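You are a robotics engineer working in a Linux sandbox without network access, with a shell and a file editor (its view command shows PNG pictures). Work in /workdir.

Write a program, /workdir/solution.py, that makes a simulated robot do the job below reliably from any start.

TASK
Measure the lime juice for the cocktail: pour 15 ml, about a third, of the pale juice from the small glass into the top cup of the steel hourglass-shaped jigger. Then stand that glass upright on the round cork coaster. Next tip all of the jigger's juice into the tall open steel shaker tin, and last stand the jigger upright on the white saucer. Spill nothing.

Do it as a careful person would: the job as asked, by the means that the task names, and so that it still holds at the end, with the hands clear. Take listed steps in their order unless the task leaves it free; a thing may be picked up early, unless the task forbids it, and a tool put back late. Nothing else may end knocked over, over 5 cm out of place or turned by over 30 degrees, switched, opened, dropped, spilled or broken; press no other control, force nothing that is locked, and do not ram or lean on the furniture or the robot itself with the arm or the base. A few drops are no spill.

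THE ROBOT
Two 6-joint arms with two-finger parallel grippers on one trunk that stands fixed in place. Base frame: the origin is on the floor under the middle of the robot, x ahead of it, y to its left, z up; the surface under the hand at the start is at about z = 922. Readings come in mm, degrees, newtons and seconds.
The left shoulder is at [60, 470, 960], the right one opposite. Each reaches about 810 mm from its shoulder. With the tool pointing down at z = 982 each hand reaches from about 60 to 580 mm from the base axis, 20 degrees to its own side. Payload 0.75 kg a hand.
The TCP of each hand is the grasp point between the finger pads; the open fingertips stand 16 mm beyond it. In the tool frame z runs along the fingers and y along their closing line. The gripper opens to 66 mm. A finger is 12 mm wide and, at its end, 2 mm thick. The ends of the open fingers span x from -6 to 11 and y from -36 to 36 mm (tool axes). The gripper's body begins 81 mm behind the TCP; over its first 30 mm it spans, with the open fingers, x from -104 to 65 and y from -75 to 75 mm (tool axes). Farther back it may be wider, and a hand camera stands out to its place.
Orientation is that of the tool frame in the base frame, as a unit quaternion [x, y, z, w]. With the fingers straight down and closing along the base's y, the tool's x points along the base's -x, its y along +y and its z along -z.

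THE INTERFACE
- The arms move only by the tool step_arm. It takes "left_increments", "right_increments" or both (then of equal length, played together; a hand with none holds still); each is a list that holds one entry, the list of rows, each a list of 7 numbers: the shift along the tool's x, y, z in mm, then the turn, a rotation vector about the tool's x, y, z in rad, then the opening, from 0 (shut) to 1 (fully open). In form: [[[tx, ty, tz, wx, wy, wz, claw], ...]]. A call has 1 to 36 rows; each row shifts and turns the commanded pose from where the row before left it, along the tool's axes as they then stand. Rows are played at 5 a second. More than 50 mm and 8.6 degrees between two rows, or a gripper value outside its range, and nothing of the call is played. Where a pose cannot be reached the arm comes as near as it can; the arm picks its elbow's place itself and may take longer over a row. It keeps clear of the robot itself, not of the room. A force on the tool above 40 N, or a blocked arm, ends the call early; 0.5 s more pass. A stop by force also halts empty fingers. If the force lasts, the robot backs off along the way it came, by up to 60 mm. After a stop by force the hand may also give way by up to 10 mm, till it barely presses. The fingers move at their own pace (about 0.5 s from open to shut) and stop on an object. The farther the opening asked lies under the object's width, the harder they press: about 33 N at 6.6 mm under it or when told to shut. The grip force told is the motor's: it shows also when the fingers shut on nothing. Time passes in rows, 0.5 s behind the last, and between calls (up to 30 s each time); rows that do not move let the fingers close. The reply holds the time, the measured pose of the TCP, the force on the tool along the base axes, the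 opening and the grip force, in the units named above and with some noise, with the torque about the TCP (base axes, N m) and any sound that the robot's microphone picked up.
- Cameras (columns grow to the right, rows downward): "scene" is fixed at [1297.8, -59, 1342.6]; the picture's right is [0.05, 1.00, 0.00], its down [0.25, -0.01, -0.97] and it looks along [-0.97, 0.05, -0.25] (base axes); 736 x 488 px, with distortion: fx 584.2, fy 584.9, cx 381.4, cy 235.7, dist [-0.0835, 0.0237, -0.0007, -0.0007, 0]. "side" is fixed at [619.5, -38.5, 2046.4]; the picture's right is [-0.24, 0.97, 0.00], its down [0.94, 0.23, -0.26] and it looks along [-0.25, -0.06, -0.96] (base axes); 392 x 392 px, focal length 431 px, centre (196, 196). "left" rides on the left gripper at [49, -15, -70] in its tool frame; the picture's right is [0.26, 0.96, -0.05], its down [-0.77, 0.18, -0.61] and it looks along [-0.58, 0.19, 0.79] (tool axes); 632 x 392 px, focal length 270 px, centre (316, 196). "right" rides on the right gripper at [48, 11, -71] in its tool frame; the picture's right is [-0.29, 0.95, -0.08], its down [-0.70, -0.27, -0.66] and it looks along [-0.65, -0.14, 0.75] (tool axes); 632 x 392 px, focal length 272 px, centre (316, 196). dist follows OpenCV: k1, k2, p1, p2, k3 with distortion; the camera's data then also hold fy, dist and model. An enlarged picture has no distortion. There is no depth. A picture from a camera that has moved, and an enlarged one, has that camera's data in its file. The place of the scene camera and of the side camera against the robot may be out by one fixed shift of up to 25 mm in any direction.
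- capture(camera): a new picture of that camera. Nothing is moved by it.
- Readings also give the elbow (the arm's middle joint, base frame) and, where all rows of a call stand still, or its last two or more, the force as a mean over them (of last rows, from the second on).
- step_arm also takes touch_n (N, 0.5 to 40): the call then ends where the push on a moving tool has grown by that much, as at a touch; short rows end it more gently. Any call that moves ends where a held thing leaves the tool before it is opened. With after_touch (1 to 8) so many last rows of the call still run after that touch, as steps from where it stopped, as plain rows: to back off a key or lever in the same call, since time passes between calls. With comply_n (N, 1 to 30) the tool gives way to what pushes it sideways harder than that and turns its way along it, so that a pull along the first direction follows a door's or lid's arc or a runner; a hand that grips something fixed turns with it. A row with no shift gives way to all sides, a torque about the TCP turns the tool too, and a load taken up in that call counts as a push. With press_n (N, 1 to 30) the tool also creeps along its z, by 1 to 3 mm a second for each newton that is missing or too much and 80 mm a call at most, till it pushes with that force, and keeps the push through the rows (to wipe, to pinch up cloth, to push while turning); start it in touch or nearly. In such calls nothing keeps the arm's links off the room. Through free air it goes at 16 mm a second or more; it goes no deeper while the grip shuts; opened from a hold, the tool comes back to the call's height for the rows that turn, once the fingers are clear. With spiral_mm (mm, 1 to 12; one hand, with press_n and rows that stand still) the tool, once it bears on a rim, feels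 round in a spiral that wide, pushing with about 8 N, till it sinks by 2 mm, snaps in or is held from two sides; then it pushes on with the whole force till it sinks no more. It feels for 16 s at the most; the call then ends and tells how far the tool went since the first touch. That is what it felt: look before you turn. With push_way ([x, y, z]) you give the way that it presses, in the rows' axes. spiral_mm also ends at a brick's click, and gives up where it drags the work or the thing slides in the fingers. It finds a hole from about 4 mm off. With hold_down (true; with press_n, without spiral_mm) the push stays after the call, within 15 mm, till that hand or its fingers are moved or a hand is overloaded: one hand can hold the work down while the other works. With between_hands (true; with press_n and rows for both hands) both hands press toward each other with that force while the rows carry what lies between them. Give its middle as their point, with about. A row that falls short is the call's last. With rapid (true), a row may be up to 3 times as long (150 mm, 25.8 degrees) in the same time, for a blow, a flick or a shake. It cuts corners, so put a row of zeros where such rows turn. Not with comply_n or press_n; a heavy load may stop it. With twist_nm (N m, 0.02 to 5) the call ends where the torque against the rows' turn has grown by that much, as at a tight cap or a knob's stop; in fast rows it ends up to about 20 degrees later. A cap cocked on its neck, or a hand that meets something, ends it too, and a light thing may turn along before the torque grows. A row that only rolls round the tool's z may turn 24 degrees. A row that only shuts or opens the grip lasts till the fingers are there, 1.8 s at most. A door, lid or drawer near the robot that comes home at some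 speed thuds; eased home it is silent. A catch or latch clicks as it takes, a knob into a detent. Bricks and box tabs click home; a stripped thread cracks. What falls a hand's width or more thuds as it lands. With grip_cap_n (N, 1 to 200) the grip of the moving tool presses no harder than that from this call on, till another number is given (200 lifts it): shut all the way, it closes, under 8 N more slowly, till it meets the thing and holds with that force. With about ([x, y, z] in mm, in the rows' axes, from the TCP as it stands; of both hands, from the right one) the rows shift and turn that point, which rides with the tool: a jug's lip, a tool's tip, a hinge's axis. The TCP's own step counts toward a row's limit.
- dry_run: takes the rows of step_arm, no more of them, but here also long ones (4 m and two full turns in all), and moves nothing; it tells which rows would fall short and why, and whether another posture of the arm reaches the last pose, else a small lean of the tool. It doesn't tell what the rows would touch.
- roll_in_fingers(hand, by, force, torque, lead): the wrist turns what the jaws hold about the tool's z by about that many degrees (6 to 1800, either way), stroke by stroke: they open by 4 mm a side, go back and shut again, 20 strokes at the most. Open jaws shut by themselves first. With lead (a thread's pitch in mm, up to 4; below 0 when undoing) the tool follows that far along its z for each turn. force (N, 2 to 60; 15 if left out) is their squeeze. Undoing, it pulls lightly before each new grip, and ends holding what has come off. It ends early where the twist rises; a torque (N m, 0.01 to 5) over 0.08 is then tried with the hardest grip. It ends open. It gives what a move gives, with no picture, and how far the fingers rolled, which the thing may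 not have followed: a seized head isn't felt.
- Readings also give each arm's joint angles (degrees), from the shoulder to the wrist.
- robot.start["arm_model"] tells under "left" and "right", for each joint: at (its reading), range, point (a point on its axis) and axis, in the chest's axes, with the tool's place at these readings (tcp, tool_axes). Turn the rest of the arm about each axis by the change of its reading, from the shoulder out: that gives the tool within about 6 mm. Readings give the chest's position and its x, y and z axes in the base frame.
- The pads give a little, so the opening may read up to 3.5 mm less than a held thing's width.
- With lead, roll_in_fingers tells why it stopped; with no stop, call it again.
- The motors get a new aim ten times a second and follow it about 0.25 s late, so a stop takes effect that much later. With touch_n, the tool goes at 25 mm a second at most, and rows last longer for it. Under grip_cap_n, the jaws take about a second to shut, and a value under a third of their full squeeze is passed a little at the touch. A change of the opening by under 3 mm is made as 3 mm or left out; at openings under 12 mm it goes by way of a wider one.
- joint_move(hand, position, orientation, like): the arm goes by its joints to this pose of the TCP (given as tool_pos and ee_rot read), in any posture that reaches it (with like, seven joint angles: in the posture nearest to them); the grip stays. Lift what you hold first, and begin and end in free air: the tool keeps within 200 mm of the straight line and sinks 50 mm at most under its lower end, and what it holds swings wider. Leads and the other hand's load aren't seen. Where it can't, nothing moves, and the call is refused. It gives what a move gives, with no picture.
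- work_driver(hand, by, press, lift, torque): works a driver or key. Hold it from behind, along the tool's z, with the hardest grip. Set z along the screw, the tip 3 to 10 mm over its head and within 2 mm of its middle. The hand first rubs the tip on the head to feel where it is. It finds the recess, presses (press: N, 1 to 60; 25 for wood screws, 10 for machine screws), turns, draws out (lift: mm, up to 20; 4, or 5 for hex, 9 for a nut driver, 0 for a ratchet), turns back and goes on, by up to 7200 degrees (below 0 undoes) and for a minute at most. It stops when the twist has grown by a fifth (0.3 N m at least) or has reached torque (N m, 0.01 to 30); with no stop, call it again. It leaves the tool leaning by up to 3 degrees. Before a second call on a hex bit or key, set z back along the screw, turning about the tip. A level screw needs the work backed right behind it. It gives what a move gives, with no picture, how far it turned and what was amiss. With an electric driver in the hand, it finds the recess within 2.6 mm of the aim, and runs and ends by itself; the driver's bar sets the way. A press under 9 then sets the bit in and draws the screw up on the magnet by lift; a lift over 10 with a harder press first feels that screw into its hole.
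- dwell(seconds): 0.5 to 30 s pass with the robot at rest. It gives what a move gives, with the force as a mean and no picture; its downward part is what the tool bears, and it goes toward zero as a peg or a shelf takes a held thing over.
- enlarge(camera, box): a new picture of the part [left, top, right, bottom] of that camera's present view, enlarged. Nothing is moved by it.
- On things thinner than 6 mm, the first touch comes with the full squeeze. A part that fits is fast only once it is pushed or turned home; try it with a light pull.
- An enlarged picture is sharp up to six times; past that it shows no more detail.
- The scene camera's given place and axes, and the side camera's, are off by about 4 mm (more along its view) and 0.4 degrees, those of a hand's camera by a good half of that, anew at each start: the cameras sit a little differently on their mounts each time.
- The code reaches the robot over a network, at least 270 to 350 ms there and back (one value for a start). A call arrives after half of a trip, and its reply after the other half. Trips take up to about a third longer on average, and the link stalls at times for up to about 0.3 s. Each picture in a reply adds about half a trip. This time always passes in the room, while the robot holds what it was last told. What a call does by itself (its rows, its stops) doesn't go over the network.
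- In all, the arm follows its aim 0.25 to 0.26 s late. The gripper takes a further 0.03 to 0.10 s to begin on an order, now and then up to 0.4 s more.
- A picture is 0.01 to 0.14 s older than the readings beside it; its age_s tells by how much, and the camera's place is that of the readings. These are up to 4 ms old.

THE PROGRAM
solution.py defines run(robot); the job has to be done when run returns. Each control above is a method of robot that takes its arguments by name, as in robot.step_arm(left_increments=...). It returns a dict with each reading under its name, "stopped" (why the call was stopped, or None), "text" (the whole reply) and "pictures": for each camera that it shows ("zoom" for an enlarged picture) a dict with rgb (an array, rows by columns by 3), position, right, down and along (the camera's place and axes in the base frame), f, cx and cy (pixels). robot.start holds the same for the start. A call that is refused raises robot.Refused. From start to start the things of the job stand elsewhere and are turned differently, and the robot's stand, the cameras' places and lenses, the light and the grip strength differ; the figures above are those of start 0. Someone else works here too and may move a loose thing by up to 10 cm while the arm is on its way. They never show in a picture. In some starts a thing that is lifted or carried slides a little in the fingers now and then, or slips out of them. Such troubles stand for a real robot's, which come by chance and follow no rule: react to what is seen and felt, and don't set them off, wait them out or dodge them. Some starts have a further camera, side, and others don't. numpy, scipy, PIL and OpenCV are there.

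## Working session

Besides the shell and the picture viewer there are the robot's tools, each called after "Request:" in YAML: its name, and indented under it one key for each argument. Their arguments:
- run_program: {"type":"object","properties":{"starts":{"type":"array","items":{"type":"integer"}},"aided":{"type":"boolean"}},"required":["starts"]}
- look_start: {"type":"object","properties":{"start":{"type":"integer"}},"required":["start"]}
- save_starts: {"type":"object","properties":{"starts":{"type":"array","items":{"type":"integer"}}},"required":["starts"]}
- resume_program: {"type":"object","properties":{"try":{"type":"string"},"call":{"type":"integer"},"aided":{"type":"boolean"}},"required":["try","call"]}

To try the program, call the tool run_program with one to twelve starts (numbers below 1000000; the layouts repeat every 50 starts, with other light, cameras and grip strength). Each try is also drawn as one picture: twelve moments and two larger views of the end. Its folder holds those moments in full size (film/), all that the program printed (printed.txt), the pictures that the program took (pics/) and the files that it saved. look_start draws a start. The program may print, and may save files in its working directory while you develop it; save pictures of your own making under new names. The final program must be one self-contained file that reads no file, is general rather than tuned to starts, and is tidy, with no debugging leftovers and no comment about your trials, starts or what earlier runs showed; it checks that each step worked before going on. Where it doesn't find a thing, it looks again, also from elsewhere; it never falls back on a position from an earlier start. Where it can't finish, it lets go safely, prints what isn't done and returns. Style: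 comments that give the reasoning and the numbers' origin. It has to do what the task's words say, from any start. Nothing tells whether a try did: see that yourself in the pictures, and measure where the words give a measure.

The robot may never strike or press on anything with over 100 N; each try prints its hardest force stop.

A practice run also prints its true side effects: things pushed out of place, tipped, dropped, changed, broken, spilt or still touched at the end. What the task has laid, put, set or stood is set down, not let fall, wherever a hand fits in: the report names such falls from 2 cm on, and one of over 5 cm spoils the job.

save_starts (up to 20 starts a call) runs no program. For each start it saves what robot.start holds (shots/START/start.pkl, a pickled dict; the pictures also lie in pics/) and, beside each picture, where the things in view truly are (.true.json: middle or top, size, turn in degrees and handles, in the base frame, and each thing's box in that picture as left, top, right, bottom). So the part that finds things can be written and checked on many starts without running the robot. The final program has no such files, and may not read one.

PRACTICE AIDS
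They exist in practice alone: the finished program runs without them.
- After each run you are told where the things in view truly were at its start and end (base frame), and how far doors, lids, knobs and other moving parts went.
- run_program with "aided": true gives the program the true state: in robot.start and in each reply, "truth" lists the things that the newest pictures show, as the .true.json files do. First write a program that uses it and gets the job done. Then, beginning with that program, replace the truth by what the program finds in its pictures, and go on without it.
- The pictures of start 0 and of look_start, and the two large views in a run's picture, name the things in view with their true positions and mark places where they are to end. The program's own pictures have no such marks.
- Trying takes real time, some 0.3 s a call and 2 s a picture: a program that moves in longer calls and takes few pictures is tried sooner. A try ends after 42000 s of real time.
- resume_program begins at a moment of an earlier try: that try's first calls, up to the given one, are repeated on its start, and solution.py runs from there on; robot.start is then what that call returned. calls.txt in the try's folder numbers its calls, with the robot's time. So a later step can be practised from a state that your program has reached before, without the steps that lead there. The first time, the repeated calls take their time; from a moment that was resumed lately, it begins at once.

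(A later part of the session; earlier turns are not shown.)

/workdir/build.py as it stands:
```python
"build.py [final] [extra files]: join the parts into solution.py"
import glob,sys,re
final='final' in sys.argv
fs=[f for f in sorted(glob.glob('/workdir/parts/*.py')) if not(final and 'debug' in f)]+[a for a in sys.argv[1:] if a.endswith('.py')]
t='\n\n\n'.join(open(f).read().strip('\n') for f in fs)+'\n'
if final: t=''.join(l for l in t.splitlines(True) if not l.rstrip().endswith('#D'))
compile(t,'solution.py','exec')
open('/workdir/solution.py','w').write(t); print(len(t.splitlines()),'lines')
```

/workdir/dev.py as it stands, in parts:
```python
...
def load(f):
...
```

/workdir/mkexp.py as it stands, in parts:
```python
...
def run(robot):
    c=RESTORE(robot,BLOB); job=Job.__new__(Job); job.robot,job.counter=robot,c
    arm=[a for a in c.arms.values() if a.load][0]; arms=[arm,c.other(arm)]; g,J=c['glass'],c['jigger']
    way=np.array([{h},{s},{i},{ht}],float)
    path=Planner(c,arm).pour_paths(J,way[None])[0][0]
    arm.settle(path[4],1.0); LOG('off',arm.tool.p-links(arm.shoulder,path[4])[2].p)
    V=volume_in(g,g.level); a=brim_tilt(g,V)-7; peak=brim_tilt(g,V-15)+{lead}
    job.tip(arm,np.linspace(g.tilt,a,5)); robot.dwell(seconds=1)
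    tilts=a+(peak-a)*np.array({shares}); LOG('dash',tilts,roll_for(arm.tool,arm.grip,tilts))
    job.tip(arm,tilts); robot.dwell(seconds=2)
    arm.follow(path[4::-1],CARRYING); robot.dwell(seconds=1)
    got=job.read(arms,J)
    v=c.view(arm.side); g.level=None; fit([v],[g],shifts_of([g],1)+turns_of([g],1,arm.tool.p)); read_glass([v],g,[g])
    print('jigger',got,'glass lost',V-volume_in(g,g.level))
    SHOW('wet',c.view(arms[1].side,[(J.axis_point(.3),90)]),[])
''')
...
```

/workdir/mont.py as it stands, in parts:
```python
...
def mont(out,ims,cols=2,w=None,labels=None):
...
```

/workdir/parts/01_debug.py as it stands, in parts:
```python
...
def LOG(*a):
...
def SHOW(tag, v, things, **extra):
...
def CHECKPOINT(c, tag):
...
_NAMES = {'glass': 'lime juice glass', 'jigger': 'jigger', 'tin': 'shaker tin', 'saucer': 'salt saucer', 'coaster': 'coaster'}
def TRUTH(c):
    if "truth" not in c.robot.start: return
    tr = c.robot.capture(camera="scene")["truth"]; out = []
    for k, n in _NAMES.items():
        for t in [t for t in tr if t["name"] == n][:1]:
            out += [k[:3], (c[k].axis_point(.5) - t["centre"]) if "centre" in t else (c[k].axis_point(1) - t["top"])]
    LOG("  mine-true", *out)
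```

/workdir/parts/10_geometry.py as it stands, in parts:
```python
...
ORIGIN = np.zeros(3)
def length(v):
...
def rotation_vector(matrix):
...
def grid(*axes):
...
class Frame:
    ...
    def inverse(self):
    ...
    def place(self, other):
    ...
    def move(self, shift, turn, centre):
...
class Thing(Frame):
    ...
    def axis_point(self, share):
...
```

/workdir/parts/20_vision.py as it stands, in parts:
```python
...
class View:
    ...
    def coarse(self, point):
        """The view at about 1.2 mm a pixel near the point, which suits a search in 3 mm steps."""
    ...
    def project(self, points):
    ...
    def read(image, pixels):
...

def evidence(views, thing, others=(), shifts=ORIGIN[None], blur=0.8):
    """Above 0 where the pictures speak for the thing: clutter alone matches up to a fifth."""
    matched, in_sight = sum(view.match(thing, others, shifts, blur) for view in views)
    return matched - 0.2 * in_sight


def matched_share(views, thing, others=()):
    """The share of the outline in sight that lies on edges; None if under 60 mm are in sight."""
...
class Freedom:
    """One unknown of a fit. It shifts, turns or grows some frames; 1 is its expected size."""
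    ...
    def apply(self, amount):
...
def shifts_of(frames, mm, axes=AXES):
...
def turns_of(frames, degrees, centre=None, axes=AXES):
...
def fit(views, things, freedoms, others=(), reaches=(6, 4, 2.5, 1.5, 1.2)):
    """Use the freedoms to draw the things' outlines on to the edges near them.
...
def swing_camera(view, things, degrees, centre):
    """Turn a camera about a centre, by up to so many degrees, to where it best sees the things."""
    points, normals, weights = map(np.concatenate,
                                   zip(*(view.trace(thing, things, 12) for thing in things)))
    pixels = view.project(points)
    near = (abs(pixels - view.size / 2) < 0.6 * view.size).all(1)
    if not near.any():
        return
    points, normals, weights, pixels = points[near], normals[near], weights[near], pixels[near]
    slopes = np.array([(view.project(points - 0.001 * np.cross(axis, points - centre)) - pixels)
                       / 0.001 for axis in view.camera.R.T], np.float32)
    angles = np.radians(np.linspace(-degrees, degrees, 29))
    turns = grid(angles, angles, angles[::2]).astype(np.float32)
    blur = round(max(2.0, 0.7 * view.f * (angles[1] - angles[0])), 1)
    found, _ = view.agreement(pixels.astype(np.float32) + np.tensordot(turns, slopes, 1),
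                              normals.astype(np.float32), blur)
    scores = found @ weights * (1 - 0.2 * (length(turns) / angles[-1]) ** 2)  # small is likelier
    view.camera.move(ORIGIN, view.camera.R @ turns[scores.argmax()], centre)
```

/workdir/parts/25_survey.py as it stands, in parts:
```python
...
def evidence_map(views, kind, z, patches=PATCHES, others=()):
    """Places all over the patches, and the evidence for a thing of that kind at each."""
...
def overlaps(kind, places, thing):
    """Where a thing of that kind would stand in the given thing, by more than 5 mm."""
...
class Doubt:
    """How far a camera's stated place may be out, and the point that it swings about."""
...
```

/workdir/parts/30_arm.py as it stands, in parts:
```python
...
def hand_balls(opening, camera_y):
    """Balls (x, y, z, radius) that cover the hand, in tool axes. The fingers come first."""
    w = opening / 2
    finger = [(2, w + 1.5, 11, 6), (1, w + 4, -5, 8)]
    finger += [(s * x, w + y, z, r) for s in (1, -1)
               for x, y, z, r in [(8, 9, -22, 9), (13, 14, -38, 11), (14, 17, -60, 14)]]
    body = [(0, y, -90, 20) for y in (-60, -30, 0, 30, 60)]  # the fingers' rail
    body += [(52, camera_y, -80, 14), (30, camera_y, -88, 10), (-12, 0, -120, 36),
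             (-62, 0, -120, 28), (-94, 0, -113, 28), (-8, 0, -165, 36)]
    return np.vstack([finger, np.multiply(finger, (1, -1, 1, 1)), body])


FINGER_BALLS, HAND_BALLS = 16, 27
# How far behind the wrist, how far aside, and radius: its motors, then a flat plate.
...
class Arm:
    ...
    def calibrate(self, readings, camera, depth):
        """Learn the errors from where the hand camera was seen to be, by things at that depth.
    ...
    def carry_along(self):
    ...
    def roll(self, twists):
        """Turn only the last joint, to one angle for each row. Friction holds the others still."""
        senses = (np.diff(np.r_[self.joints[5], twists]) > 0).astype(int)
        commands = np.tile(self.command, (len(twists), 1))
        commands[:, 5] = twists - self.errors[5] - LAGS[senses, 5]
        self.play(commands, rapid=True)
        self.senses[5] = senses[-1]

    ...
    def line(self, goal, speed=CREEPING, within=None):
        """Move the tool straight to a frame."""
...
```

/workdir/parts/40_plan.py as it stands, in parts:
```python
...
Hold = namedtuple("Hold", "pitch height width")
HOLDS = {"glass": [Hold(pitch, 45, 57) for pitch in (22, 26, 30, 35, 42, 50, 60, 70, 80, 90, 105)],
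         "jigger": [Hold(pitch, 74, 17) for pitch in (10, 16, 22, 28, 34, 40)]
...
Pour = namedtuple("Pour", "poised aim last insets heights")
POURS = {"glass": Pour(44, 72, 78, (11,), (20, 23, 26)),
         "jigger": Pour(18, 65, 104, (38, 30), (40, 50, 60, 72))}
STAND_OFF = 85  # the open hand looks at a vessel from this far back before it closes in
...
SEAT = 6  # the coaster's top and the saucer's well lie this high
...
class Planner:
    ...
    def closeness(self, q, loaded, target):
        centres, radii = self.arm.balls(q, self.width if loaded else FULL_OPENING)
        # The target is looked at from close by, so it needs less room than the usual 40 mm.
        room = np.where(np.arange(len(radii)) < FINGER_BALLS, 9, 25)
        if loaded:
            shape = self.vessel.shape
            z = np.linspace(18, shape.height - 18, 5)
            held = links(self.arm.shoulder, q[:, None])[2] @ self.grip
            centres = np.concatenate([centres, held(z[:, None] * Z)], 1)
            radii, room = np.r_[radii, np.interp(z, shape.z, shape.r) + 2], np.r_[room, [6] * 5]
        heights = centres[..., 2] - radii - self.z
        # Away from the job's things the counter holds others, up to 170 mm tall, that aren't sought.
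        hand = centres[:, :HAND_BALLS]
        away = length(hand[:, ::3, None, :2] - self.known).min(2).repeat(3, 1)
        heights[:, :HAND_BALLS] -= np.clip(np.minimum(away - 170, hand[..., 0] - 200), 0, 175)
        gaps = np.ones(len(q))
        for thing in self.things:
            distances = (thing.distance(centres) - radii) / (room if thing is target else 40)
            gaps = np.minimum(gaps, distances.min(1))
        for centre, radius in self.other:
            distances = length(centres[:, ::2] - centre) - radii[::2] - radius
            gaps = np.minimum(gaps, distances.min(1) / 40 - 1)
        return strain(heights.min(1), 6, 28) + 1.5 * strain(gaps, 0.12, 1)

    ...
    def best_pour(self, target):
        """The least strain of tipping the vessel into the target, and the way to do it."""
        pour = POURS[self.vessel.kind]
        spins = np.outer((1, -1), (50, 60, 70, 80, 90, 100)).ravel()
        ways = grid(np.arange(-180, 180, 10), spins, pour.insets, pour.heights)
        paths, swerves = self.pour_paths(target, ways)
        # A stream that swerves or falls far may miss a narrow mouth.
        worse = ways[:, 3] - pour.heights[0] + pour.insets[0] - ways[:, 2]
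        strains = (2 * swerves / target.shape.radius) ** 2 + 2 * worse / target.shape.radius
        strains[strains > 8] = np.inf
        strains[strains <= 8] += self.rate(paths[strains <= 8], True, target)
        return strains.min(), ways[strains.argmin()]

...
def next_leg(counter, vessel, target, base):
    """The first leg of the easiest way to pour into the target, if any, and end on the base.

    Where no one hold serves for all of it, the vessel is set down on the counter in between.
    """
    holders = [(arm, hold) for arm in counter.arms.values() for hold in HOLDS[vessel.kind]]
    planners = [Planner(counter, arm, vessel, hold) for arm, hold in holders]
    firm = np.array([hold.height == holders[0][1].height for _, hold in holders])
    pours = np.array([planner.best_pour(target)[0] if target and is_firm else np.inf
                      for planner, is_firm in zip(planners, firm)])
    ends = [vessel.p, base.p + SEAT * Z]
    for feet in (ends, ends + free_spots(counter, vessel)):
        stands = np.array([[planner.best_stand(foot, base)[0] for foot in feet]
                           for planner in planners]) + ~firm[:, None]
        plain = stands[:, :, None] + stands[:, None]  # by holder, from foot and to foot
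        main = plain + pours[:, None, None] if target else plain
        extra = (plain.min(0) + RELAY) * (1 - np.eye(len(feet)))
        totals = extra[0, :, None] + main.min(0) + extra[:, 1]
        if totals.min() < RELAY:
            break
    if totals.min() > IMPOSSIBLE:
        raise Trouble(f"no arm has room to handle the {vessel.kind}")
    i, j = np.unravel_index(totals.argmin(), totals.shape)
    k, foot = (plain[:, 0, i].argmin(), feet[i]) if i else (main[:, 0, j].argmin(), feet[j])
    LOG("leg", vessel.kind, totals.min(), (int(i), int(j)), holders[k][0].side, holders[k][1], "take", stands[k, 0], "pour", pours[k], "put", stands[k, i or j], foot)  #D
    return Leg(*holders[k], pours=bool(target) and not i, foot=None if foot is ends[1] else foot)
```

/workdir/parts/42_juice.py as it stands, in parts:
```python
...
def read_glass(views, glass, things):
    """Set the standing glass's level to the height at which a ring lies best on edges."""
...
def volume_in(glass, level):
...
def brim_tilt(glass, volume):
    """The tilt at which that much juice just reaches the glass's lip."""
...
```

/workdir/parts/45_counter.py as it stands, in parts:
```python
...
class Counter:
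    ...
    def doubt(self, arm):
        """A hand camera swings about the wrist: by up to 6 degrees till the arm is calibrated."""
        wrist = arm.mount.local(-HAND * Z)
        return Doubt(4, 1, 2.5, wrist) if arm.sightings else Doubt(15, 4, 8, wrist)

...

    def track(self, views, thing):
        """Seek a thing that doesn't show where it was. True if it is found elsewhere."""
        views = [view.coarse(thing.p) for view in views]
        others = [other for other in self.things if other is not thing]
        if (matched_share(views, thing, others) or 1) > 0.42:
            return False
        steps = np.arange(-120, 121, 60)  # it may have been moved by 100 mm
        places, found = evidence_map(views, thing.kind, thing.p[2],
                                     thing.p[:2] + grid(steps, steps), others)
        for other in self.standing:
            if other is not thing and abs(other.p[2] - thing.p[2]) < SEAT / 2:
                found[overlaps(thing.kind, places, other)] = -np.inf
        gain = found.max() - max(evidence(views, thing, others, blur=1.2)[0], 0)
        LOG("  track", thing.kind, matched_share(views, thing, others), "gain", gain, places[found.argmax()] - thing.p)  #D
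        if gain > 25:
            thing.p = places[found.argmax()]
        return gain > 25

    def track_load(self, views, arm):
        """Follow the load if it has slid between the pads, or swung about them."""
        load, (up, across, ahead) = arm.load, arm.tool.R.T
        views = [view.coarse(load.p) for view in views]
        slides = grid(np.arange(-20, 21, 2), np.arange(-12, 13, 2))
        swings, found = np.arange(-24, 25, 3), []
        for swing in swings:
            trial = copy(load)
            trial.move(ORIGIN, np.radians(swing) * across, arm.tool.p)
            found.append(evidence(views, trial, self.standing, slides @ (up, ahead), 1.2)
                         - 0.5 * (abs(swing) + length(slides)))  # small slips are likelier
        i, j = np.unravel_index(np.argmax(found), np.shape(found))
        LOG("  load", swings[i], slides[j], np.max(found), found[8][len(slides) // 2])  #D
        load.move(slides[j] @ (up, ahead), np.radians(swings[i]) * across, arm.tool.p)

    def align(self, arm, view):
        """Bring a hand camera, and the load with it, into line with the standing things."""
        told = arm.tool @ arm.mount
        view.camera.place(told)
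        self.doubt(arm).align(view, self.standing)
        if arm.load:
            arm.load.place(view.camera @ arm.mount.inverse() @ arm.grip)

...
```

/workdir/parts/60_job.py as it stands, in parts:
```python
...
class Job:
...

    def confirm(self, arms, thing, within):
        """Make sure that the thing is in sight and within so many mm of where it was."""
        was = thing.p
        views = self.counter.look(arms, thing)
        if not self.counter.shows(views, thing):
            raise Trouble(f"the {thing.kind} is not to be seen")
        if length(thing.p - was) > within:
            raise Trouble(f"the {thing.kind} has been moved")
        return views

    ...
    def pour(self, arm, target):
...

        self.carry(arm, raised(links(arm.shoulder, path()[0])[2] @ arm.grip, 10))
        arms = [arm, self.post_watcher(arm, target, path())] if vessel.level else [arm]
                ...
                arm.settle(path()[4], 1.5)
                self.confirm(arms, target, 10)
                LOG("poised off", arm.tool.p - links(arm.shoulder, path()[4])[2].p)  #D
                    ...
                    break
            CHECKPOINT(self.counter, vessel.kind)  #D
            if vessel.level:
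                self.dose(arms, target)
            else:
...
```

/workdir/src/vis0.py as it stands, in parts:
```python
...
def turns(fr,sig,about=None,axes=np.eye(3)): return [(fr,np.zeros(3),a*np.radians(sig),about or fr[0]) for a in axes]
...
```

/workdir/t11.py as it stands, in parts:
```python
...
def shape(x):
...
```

View /workdir/pics/m.jpg

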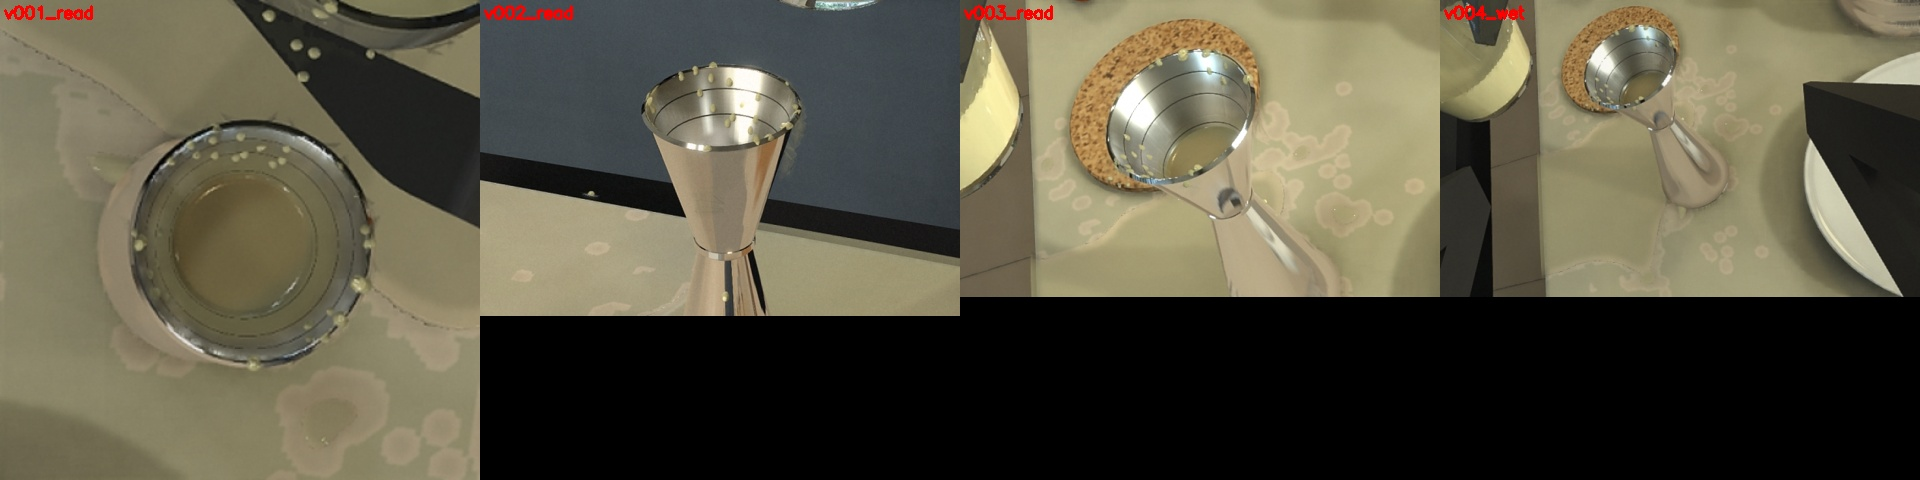

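```bash
cd /workdir && ls runs/019*/film runs/019*/pics runs/016*/film; tail -17 runs/019*/calls.txt; cut -c1-200 runs/019*/moves.txt; grep -A3 '^t13[3-9]' runs/017*/moves.txt | cut -c1-200;  tail -9 runs/016*/calls.txt
```

```text
runs/016_start23/film:
00_127s.png
01_127s.png
02_127s.png
03_137s.png
04_137s.png
05_137s.png
06_137s.png
07_137s.png
08_137s.png
09_138s.png
10_138s.png
11_138s.png

runs/019_start22/film:
00_134s.png
01_134s.png
02_141s.png
03_141s.png
04_141s.png
05_150s.png
06_150s.png
07_158s.png
08_158s.png
09_158s.png
10_161s.png
11_161s.png

runs/019_start22/pics:
105_zoom.json
105_zoom.png
106_zoom.json
106_zoom.png
107_zoom.json
107_zoom.png
108_zoom.json
108_zoom.png
109_zoom.json
109_zoom.png
72 135.1 s dwell
73 137.5 s step_arm
74 139.3 s step_arm
75 141.1 s step_arm
76 142.9 s step_arm
77 144.7 s step_arm
78 146.5 s step_arm
79 148.3 s dwell
80 150.3 s step_arm
81 153.1 s dwell
82 156.7 s step_arm
83 158.5 s dwell
84 158.8 s enlarge
85 159.2 s enlarge
86 159.8 s enlarge
87 160.5 s enlarge
88 161.1 s enlarge
t138 l n8 tcp [ 416.7   47.5 1092.8] q [-31.  42.  40. -64. 101.  40.] lag [-0.2  0.9 -0.3  0.7  0.  -0.4] F [-26.0, 14.0, -9.7] w 56.9 27.3  
t139 l n5 tcp [ 418.    48.7 1096.6] q [-31.  42.  40. -64. 101.  40.] lag [-0.1  3.3 -0.7  0.5  0.4 -0.5] F [-2.5, 0.5, -9.0] w 56.9 27.4  
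t141 l n5 tcp [ 417.6   48.2 1096.4] q [-31.  42.  40. -64. 101.  40.] lag [ 0.2  3.3 -1.   0.2  0.3 -0.6] F [26.8, -13.1, 4.8] w 56.9 27.0  
t143 l n5 tcp [ 417.9   48.5 1091.6] q [-31.  42.  41. -64. 101.  41.] lag [ 0.2  1.1 -0.7  0.4  0.2 -0.3] F [2.0, -1.1, 1.6] w 56.9 27.0  
t145 l n5 tcp [ 417.7   48.2 1095.1] q [-31.  42.  40. -64. 101.  40.] lag [ 0.2  3.3 -0.6  0.6  0.2 -0.3] F [-2.8, 0.6, -10.1] w 56.9 26.8  
t146 l n5 tcp [ 417.2   47.7 1096. ] q [-31.  42.  40. -64. 101.  29.] lag [ 0.2  3.4 -0.7  0.4  0.3 -0.3] F [-2.0, 0.1, -9.8] w 56.9 26.8  
t150 l n6 tcp [ 417.1   48.1 1098.1] q [-31.  42.  40. -64. 101.  34.] lag [ 0.2  3.3 -1.1  0.5  0.4 -1. ] F [28.0, -15.9, 5.0] w 56.9 26.8  
t157 l n14 tcp [ 380.5   55.8 1108.7] q [-35.  14.  80. -56.  69.  86.] lag [ 0.2  2.6 -0.5  0.5  0.3 -0.2] F [18.2, -10.0, 3.3] w 56.9 26.8  
52 127.2 s enlarge
53 128.9 s dwell
54 130.9 s step_arm
55 132.9 s step_arm
56 133.2 s enlarge
57 133.8 s enlarge
58 136.9 s step_arm
59 137.3 s enlarge
60 137.9 s enlarge
```

```bash
cd /workdir && python3 - <<'E'
from dev import *
ims=[]
for f in ['runs/019_start22/v004_wet.pkl','runs/019_start22/v001_read.pkl','runs/017_start22/v033_look.pkl','runs/017_start22/v026_look.pkl']:
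    v=load(f); im=v.rgb[...,::-1].astype(float); im=np.clip((im-im.mean((0,1)))*2+128,0,255).astype(np.uint8).copy()
    for P,Q in (([447,47,927.5],[397,56,927.5]),([447,47,1049],[397,56,1049])):
        a,b=v.project(np.array([P,Q],float)).astype(int); cv2.line(im,tuple(map(int,a)),tuple(map(int,b)),(0,0,255),1)
    ims.append(cv2.resize(im,None,fx=800/im.shape[1],fy=800/im.shape[1]))
mont('pics/m.jpg',ims,2)
E
```

```text
(no output)
```

View /workdir/pics/m.jpg

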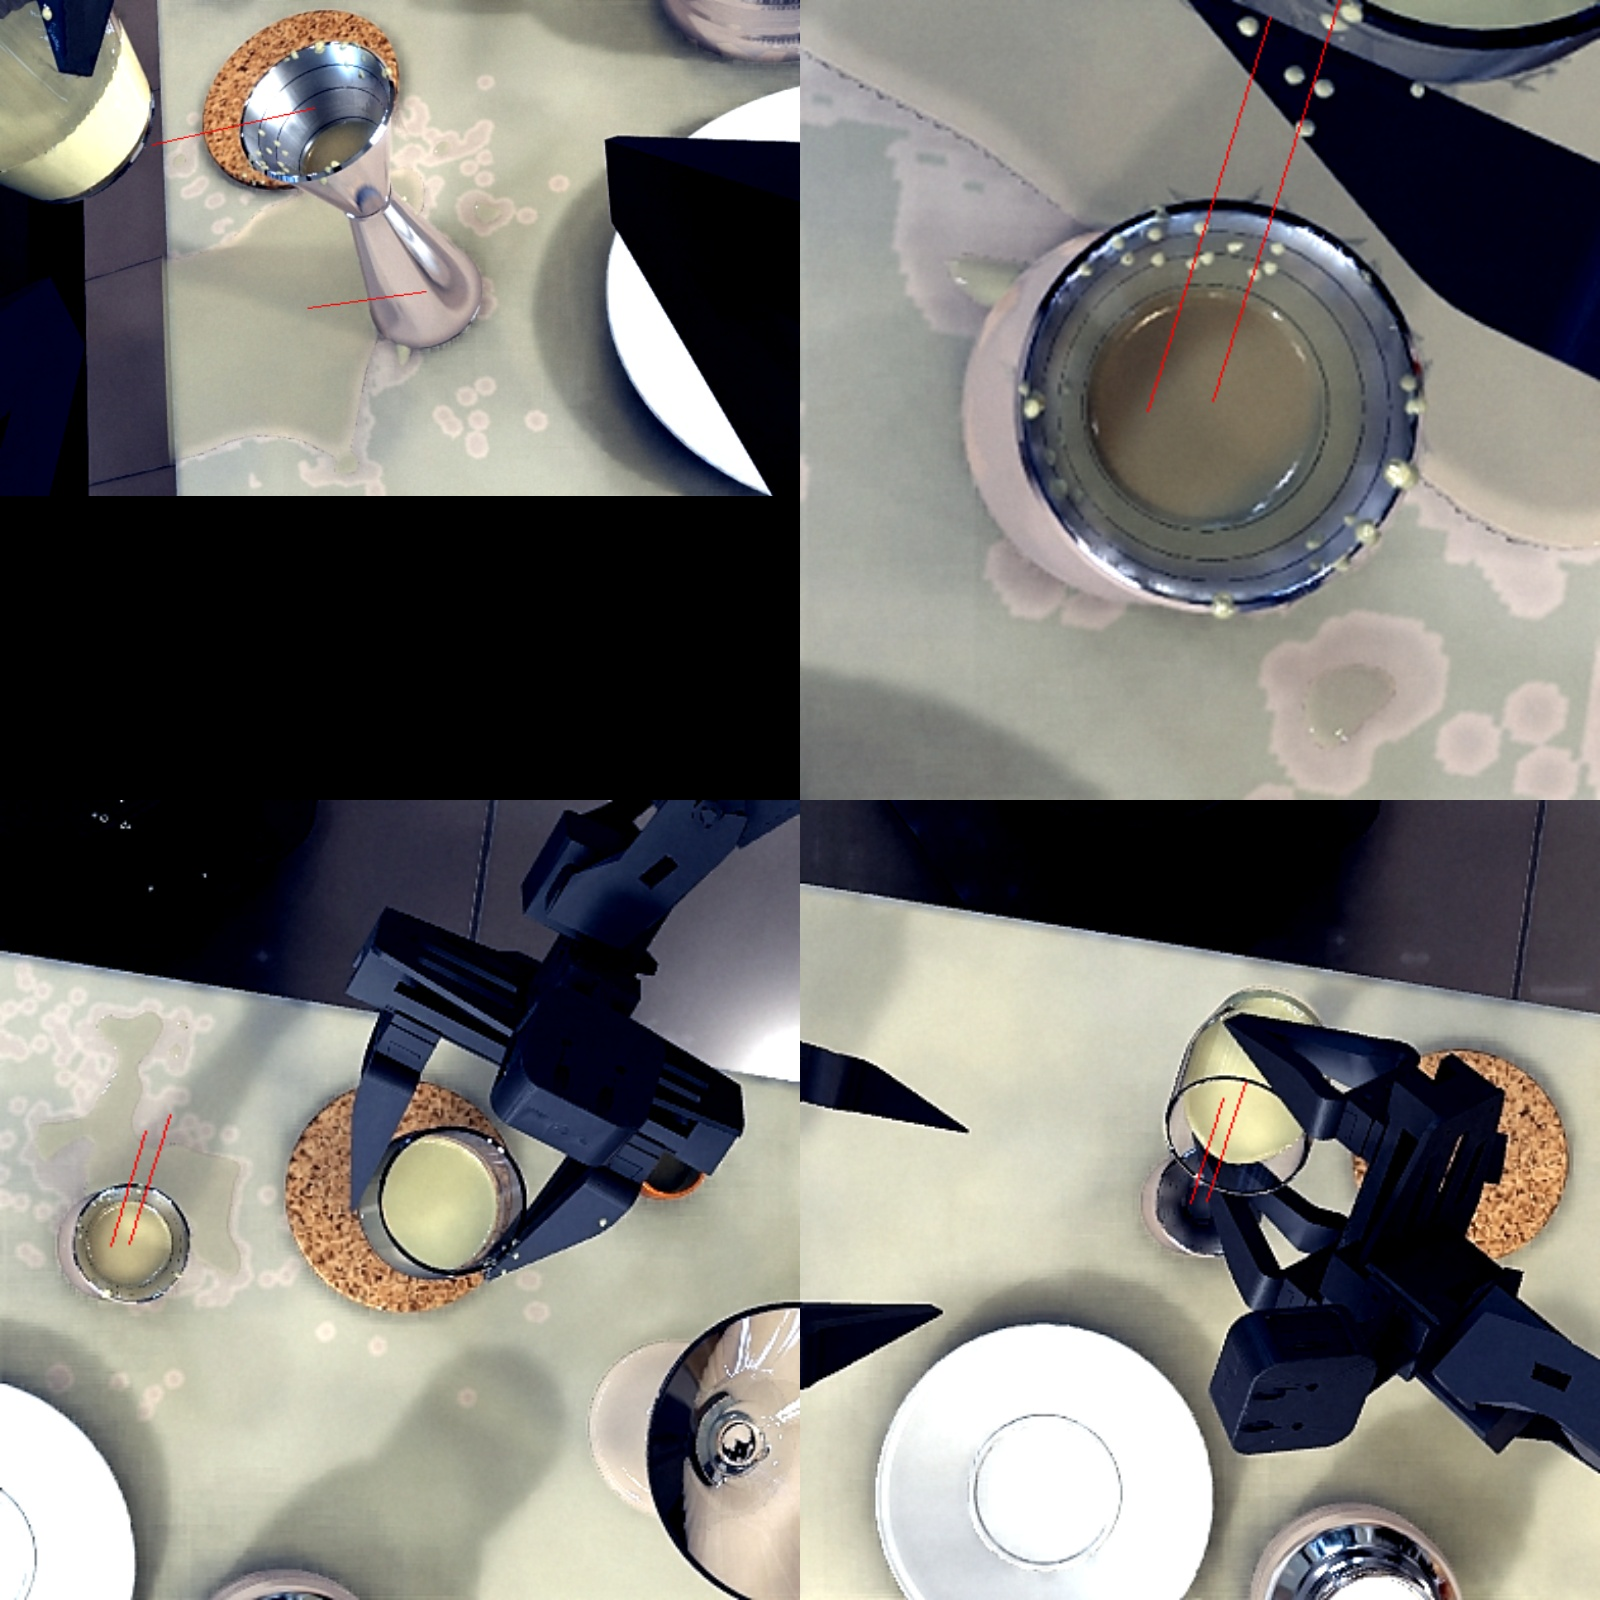

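```bash
cd /workdir && sed -i 's/self.play(commands, rapid=True)/self.play(commands)/' parts/30_arm.py && sed -i "s/    SHOW('wet',c.view(arms\[1\].side,\[(J.axis_point(.3),90)\]),\[\])/    SHOW('wet',c.view(arms[1].side,[(J.axis_point(.3),110)]),[])/; s/arm.settle(path\[4\],1.0)/arm.settle(path[4],1.6)/" mkexp.py && python3 mkexp.py -10 -70 15 24 18 '[.5,1,.5,0]'
```

```text
1630 lines
```

Request:
resume_program:
  try: "017_start22"
  call: 72

```text
start 22: the program ran to its end; ended at 156 s after 13 calls; force stops 0; side effects: spilled 7 ml or g; lime glass is still touched; something was spilt; picture: runs/020_start22/film.png
truly, at the start (base frame, mm): lime juice glass middle [463.0, -117.0, 964.0], turned 177.0 degrees; jigger middle [443.0, 56.0, 989.0], turned -157.0 degrees; coaster top [405.0, 174.0, 934.0], turned -173.0 degrees; shaker tin middle [568.0, -221.0, 1011.0], turned -89.0 degrees; salt saucer top [579.0, 7.0, 934.0], turned 79.0 degrees; garnish board middle [401.0, 481.0, 951.0], turned 94.0 degrees; egg middle [452.0, 468.0, 964.0], turned -49.0 degrees; orange liqueur bottle middle [388.0, -276.0, 1037.0], turned 74.0 degrees; ice cube middle [388.0, -679.0, 1017.0], turned 150.0 degrees; ice cube middle [431.0, -666.0, 1017.0], turned 73.0 degrees; martini glass middle [487.0, 299.0, 1011.0], turned 21.0 degrees; ice cube middle [377.0, -723.0, 1017.0], turned -163.0 degrees; terracotta dish middle [522.0, 433.0, 964.0], turned 92.0 degrees; bottle cap middle [377.0, 279.0, 940.0], turned 107.0 degrees; ice cube middle [421.0, -710.0, 1017.0], turned 165.0 degrees; lime wheel middle [513.0, 595.0, 946.0], turned 117.0 degrees
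truly, at the end (base frame, mm): lime juice glass middle [373.0, 67.0, 1094.0], turned 103.0 degrees; jigger middle [443.0, 56.0, 989.0], turned -157.0 degrees; coaster top [405.0, 174.0, 934.0], turned -173.0 degrees; shaker tin middle [568.0, -221.0, 1011.0], turned -89.0 degrees; salt saucer top [579.0, 7.0, 934.0], turned 79.0 degrees; coaster middle [405.0, 174.0, 931.0], turned -173.0 degrees; saucer middle [579.0, 7.0, 938.0], turned 79.0 degrees; orange liqueur bottle middle [388.0, -276.0, 1037.0], turned 74.0 degrees; shaker cap middle [612.0, 150.0, 1014.0], turned 34.0 degrees; bottle cap middle [377.0, 279.0, 940.0], turned 107.0 degrees; martini glass middle [487.0, 299.0, 1011.0], turned 21.0 degrees; shaker strainer top middle [611.0, 149.0, 965.0], turned 36.0 degrees; mezcal bottle middle [594.0, -340.0, 1103.0], turned 121.0 degrees; bottle pourer middle [594.0, -340.0, 1301.0], turned 121.0 degrees; martini glass middle [656.0, 278.0, 1011.0], turned -59.0 degrees; terracotta dish middle [522.0, 433.0, 964.0], turned 92.0 degrees
jigger 11.943829167196107 glass lost 17.291801022661943
```

```bash
cd /workdir; cat > wet.py <<'E'
from dev import *
ims=[]
for r in sys.argv[1:]:
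    for f in sorted(glob.glob(f'runs/{r}*/v*_wet.pkl'))+sorted(glob.glob(f'runs/{r}*/v*_read.pkl'))[:1]:
        v=load(f); im=v.rgb[...,::-1].astype(float); im=np.clip((im-np.median(im,(0,1)))*1.8+140,0,255).astype(np.uint8)
        ims.append(cv2.resize(im,None,fx=380/im.shape[0],fy=380/im.shape[0]))
cv2.imwrite('pics/m.jpg',np.hstack(ims))
E
cat runs/020*/log.txt; python3 wet.py 020; python3 - <<'E'
from dev import *
v=load('runs/010_start23/v013_pre2.pkl'); g=v.D['glass']; import dev; dev.LOG=print; read_glass([v],g,v.things); print(brim_tilt(g,volume_in(g,g.level)))
E
```

```text
[0] off [ 0.4 -0.2 -0. ]
[0] dash [67.9 83.4 67.9 52.5] [-18.5 -38.5 -18.5   0.5]
[0]   jigger step 0.05 116.40 seen from [82.]
[0]   jigger step 0.26 103.80 seen from [99.6]
[0]   jigger step 0.18 104.40 seen from [84.6]
[1] glass level 23.80 ml 38.49 peak 37.68 size 100.19
glass level 29.99999999999993 ml 56.04791856231193 peak 80.01887246250621 size 101.57916015381059
60.24946997065064
```

View /workdir/pics/m.jpg

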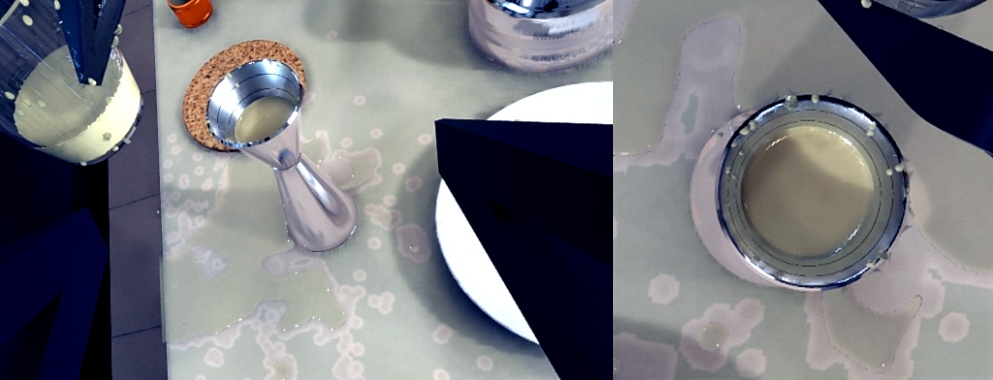

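```bash
cd /workdir && python3 mont.py 3 620 runs/017_start22/v05[4567]_look.jpg runs/017_start22/v06[56]_look.jpg
```

```text
(no output)
```

View /workdir/pics/m.jpg

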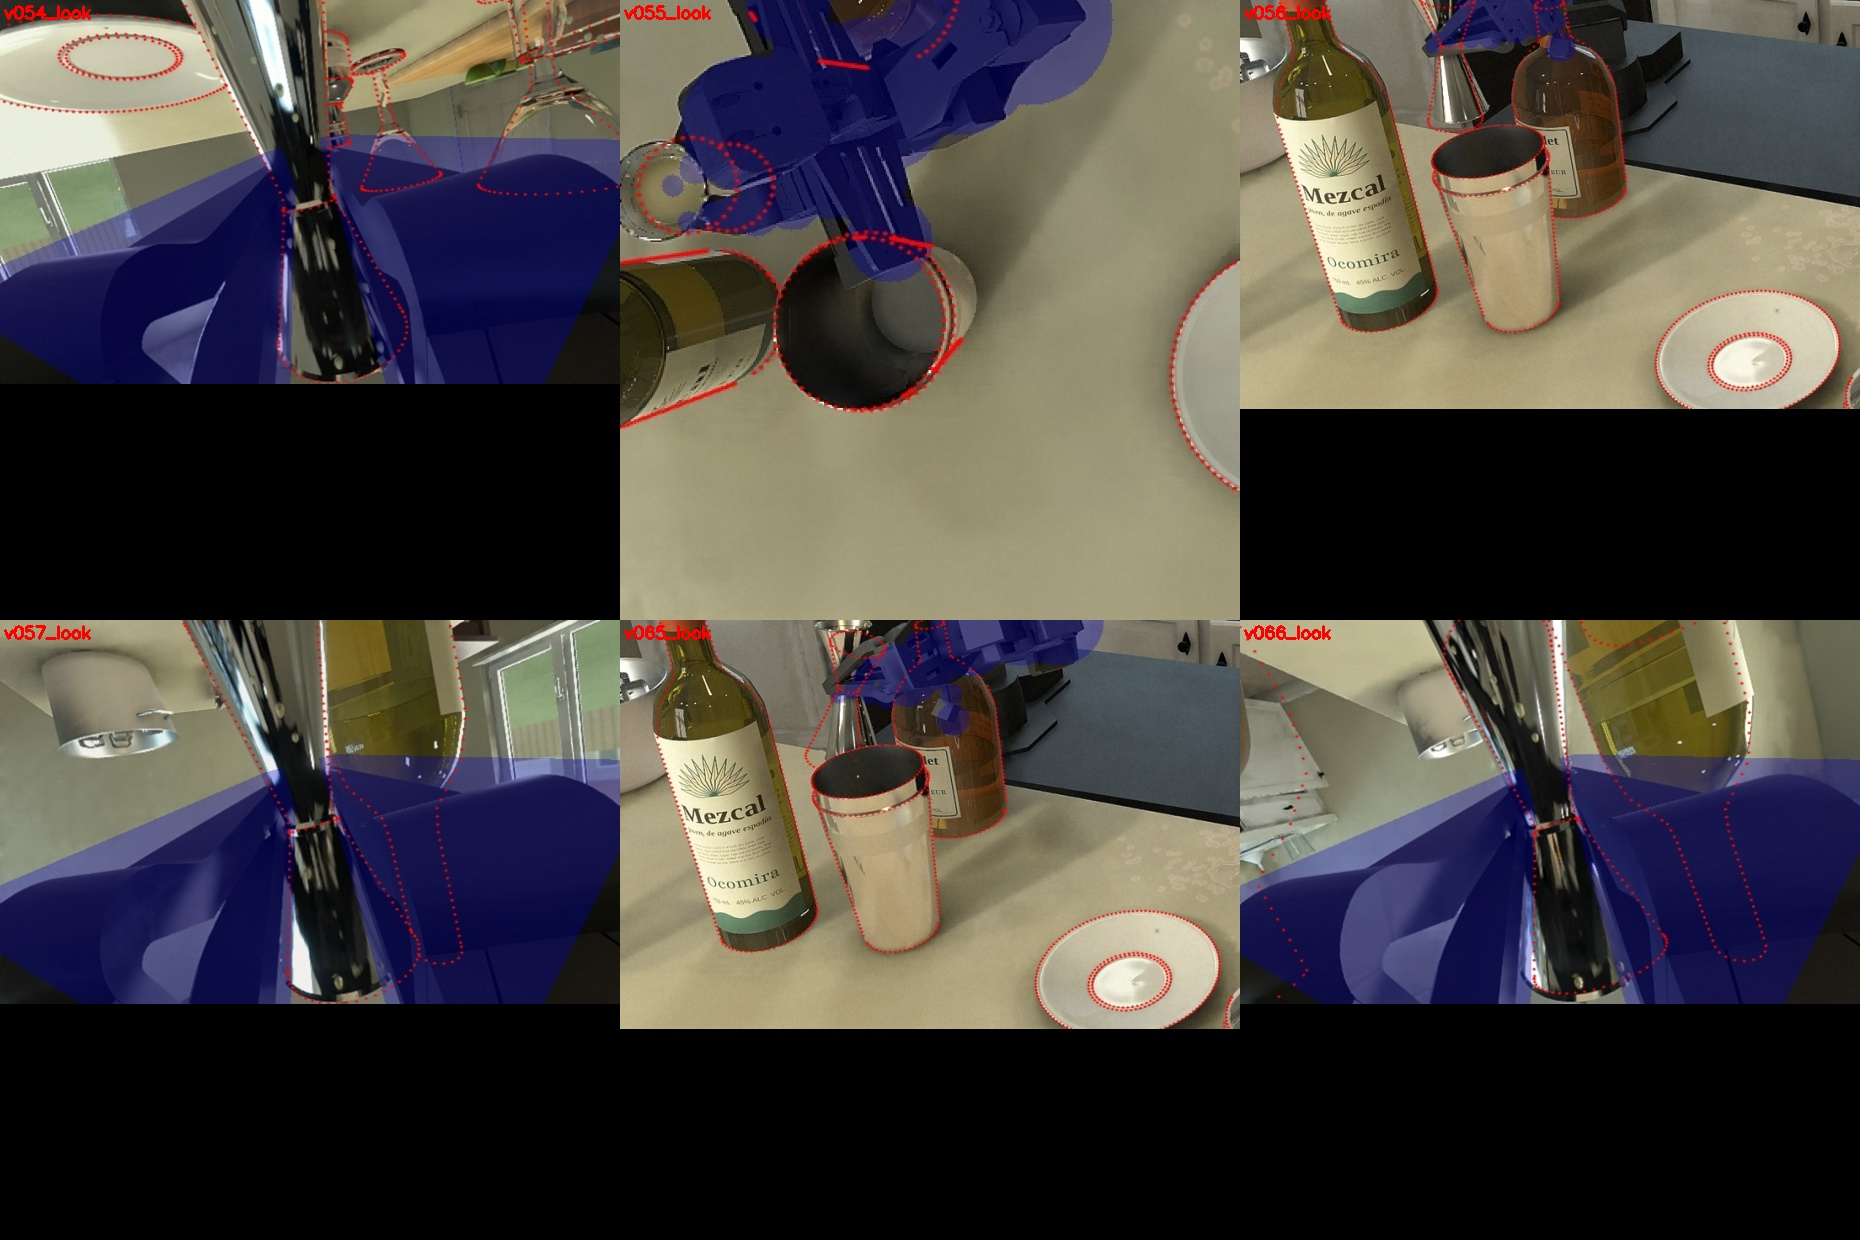

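```bash
cd /workdir && python3 - <<'E'
p='parts/45_counter.py'; t=open(p).read()
t=t[:t.index('    def track(self, views, thing):')]+'''    def track(self, views, thing):
        """Seek a thing that doesn't show where it was. True if it clearly stands elsewhere."""
        views = coarse(views, thing)
        others = [other for other in self.things if other is not thing]
        if (matched_share(views, thing, others) or 1) > 0.27:
            return False
        steps = np.arange(-120, 121, 60)  # it may have been moved by 100 mm
        places, found = evidence_map(views, thing.kind, thing.p[2],
                                     thing.p[:2] + grid(steps, steps), others)
        for other in self.standing:
            if other is not thing and abs(other.p[2] - thing.p[2]) < SEAT / 2:
                found[overlaps(thing.kind, places, other)] = -np.inf
        moved = found.max() > 30 + 2 * max(evidence(views, thing, others, blur=1.2)[0], 0)
        LOG("  track", thing.kind, matched_share(views, thing, others), "found", found.max(), places[found.argmax()] - thing.p, "MOVED" if moved else "")  #D
        if moved:
            thing.p = places[found.argmax()]
        return moved

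    def track_load(self, arm, view):
        """Follow the load if the hand's camera shows that it has slid or swung between the pads."""
        tool, views = arm.tool, coarse([view], arm.load)
        slides = grid(np.arange(-20, 21, 2), [0], np.arange(-12, 13, 2)) @ tool.R.T
        swings, found = np.radians(np.arange(-24, 25, 3))[:, None] * tool.R[:, 1], []
        for swing in swings:
            trial = copy(arm.load)
            trial.move(ORIGIN, swing, tool.p)
            found.append(evidence(views, trial, (), slides, 1.2)
                         - 0.7 * (np.degrees(length(swing)) + length(slides)))  # small is likelier
        i, j = np.unravel_index(np.argmax(found), np.shape(found))
        gain = found[i][j] - evidence(views, arm.load, blur=1.2)[0]
        LOG("  load", 3 * i - 24, slides[j] @ tool.R, gain, "SLID" if gain > 16 else "")  #D
        if gain > 16:
            arm.load.move(slides[j], swings[i], tool.p)
            arm.grip = tool.inverse() @ arm.load

    def align(self, arm, view, others):
        """Shift a hand's camera to where it best sees the things and the others see its load."""
        view.camera.place(arm.tool @ arm.mount)
        if not arm.sightings:
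            return self.doubt(arm).align(view, self.standing)
        arm.carry_along()
        shifts = grid(*[np.arange(-18, 19, 3)] * 3)
        found = sum(evidence(coarse([view], thing), thing, self.things, -shifts, 1.2)
                    for thing in self.standing) - 0.15 * length(shifts) ** 2
        if arm.load and others:
            found += evidence(coarse(others, arm.load), arm.load, self.things, shifts, 1.2)
        freedoms = self.doubt(arm).freedoms(view.camera, arm.load)
        Freedom(freedoms[0].frames, shifts[found.argmax()]).apply(1)
        fit([view] + others, self.things, freedoms, self.things, (8, 5, 3))

    def look(self, arms=(), subject=None, close=False):
        """Bring all up to date by these hands' cameras and the fixed ones, and give the views."""
        framed = [subject] if close else self.things
        around = [(thing.axis_point(0.7), 140) for thing in framed]
        hands = {arm: self.view(arm.side) for arm in arms}
        views = [self.view(name, around) for name in self.fixed]
        views = [view for view in views if view] + list(hands.values())
        for arm, view in hands.items():
            if arm.load:
                self.track_load(arm, view)
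        for _ in range(2):
            for arm, view in hands.items():
                self.align(arm, view, [other for other in views if other is not view])
            if not any([self.track(views, thing) for thing in self.standing if thing in framed]):
                break
        freedoms = [f for thing in self.standing if thing in framed
                    for f in shifts_of([thing], 2, (X, Y))]
        for arm, view in hands.items():
            freedoms += self.doubt(arm).freedoms(view.camera, arm.load)
            if arm.load:
                freedoms += shifts_of([arm.load], 0.6) + turns_of([arm.load], 0.6, arm.tool.p)
        fit(views, self.things, freedoms, self.things)
        for arm, view in hands.items():
            was = arm.tool  #D
            arm.calibrate(arm.readings, view.camera, length((arm.load or subject).p - view.camera.p))
            LOG("look", arm.side, subject.kind, "tool", arm.tool.p - was.p, np.degrees(rotation_vector(arm.tool.R @ was.R.T)), "shares", np.array([matched_share([v.coarse(subject.p)], subject, self.things) or -1 for v in views]))  #D
            if arm.load:
                arm.grip = arm.mount @ view.camera.inverse() @ arm.load
                arm.carry_along()
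                LOG("  grip", arm.grip.inverse().p, np.degrees(np.arcsin(arm.grip.R[1:, 2])), "tilt", arm.load.tilt, np.array([matched_share([v.coarse(arm.load.p)], arm.load, self.things) or -1 for v in views]))  #D
        TRUTH(self, [SHOW("look", v, self.things) for v in views][0])  #D
        return views

    def shows(self, views, thing):
        """Whether the views show the thing where it is thought to be."""
        return evidence(coarse(views, thing), thing, self.things)[0] > 10
'''
t=t.replace('Doubt(4, 1, 2.5, wrist)','Doubt(4, 0.8, 0, wrist)')
open(p,'w').write(t)
p='parts/20_vision.py'; t=open(p).read()
t=t.replace('''def evidence(views''','''def coarse(views, thing):
    return [view.coarse(thing.axis_point(0.5)) for view in views]


def evidence(views''',1)
t=t.replace('''    scores = found @ weights * (1 - 0.2 * (length(turns) / angles[-1]) ** 2)  # small is likelier
    view.camera.move(ORIGIN, view.camera.R @ turns[scores.argmax()], centre)''','''    view.camera.move(ORIGIN, view.camera.R @ turns[np.argmax(found @ weights)], centre)''')
open(p,'w').write(t)
p='parts/01_debug.py'; t=open(p).read()
t=t[:t.index('def TRUTH')]+'''def TRUTH(c, tag=""):
    if "truth" not in c.robot.start: return LOG("  ", tag)
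    tr = c.robot.capture(camera="scene")["truth"]; d = {}
    for k, n in _NAMES.items():
        for t in [t for t in tr if t["name"] == n][:1]:
            d[k[:3]] = (c[k].axis_point(.5) - t["centre"]) if "centre" in t else (c[k].p + 6 * Z - t["top"])
    m = np.median(list(d.values()), 0)
    LOG("  ", tag, "mine-true", *[x for k, v in d.items() if length(v - m) > 1.8 for x in (k, v - m)])
'''
open(p,'w').write(t)
p='parts/30_arm.py'; t=open(p).read()
old=t[t.index('    finger = [(2, w + 1.5'):t.index('    body = [(0, y')]
t=t.replace(old,'''    finger = [(x, w + y, z, r) for xs, y, z, r in [((-1, 6), 1.5, 14, 3), ((-4, 7), 4, 4, 4.5),
                                                   ((-7, 7), 7, -8, 7), ((-9, 8), 10, -22, 9),
                                                   ((-13, 13), 14, -38, 11), ((-14, 14), 17, -60, 14)]
              for x in xs]
''').replace('FINGER_BALLS, HAND_BALLS = 16, 27','FINGER_BALLS, HAND_BALLS = 24, 36')
open(p,'w').write(t)
p='parts/40_plan.py'; t=open(p).read()
t=t.replace('''[Hold(pitch, 45, 57) for pitch in (22, 26, 30, 35, 42, 50, 60, 70, 80, 90, 105)],''','''[Hold(pitch, 35, 58) for pitch in (28, 32, 37, 43, 50, 60)]
         + [Hold(pitch, 45, 57) for pitch in (22, 26, 50, 60, 70, 80, 90, 105)],''')
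t=t.replace('Pour(44, 72, 78, (11,), (20, 23, 26))','Pour(50, 68, 73, (24,), (17, 20, 23, 26, 30))').replace('(38, 30), (40, 50','(32, 26), (40, 50')
t=t.replace('FINGER_BALLS, 9, 25)','FINGER_BALLS, 6, 25)').replace('shape.r) + 2]','shape.r)]')
t=t.replace('(50, 60, 70, 80, 90, 100)','(40, 50, 60, 70, 80, 90, 100)')
t=t.replace('''        firm = ''','''        firm = ''').replace('firm = np.array([hold.height == holders[0][1].height for _, hold in holders])','firm = np.array([hold.height < 100 for _, hold in holders])  # a full cup can\'t be held so')
t=t.replace('+ 2 * worse / target.shape.radius','+ worse * (11 / target.shape.radius) ** 2')
open(p,'w').write(t)
p='parts/60_job.py'; t=open(p).read()
t=t.replace('def confirm(self, arms, thing, within):','def confirm(self, arms, thing, within, close=False):').replace('views = self.counter.look(arms, thing)','views = self.counter.look(arms, thing, close)')
t=t.replace('self.confirm(arms, target, 10)','self.confirm(arms, target, 10, close=True)')
t=t.replace('''            CHECKPOINT(self.counter, vessel.kind)  #D
''','''            CHECKPOINT(self.counter, vessel.kind)  #D
            if STOP_AT == vessel.kind: import os; os._exit(0)  #D
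''')
open(p,'w').write(t)
open('parts/01_debug.py','a').write('STOP_AT = None\n')
E
(python3 t8.py '(1,2,3,4,10,14)' > o1 2>&1 & python3 t8.py '(20,22,23,25,26,34)' > o2 2>&1; wait); cat o1 o2 | grep glass| cut -c1-330
```

```text
1    glass 2.8 (0, 1) right (50, 45, 57) take 0.2 pour 2.5 put 0.1 [337. 118. 930.] [-60.  70.  24.  26.] 10s
2    glass 3.7 (0, 1) left (26, 45, 57) take 0.8 pour 2.5 put 0.4 [418. 109. 917.] [-110.   70.   24.   26.] 7s
3    glass 2.6 (0, 1) left (50, 45, 57) take 0.1 pour 2.5 put 0.0 [439. 176. 931.] [-130.   70.   24.   26.] 5s
4    glass 3.0 (0, 1) right (50, 45, 57) take 0.1 pour 2.5 put 0.4 [424.  80. 925.] [-70.  70.  24.  26.] 8s
10    glass 5.1 (0, 1) left (26, 45, 57) take 2.3 pour 2.5 put 0.4 [415. 140. 932.] [-180.   70.   24.   26.] 11s
14    glass 5.4 (0, 1) right (26, 45, 57) take 0.9 pour 2.5 put 2.0 [369. 116. 918.] [-70.  70.  24.  26.] 13s
20    glass 11.8 (0, 6) right (50, 45, 57) take 0.1 pour 2.5 put 0.2 [ 488.3 -149.7  910. ] [-40.  70.  24.  26.]    glass 4.0 (0, 1) left (22, 45, 57) take 3.1 pour inf put 1.0 [491. 157. 916.] 10s
22    glass 3.7 (0, 1) left (26, 45, 57) take 0.8 pour 2.5 put 0.4 [405. 174. 934.] [-170.   70.   24.   26.] 8s
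23    glass 3.7 (0, 1) left (26, 45, 57) take 0.8 pour 2.5 put 0.4 [358. 109. 935.] [-130.   70.   24.   26.] 8s
25    glass 6.0 (0, 1) right (26, 45, 57) take 3.1 pour 2.5 put 0.3 [376.  90. 925.] [ 70. -70.  24.  26.] 11s
26    glass 3.7 (0, 1) left (26, 45, 57) take 0.8 pour 2.5 put 0.4 [381. 134. 929.] [-120.   70.   24.   26.] 8s
34    glass 2.9 (0, 1) left (60, 45, 57) take 0.4 pour 2.5 put 0.0 [449. 367. 921.] [-120.   70.   24.   26.] 8s
```

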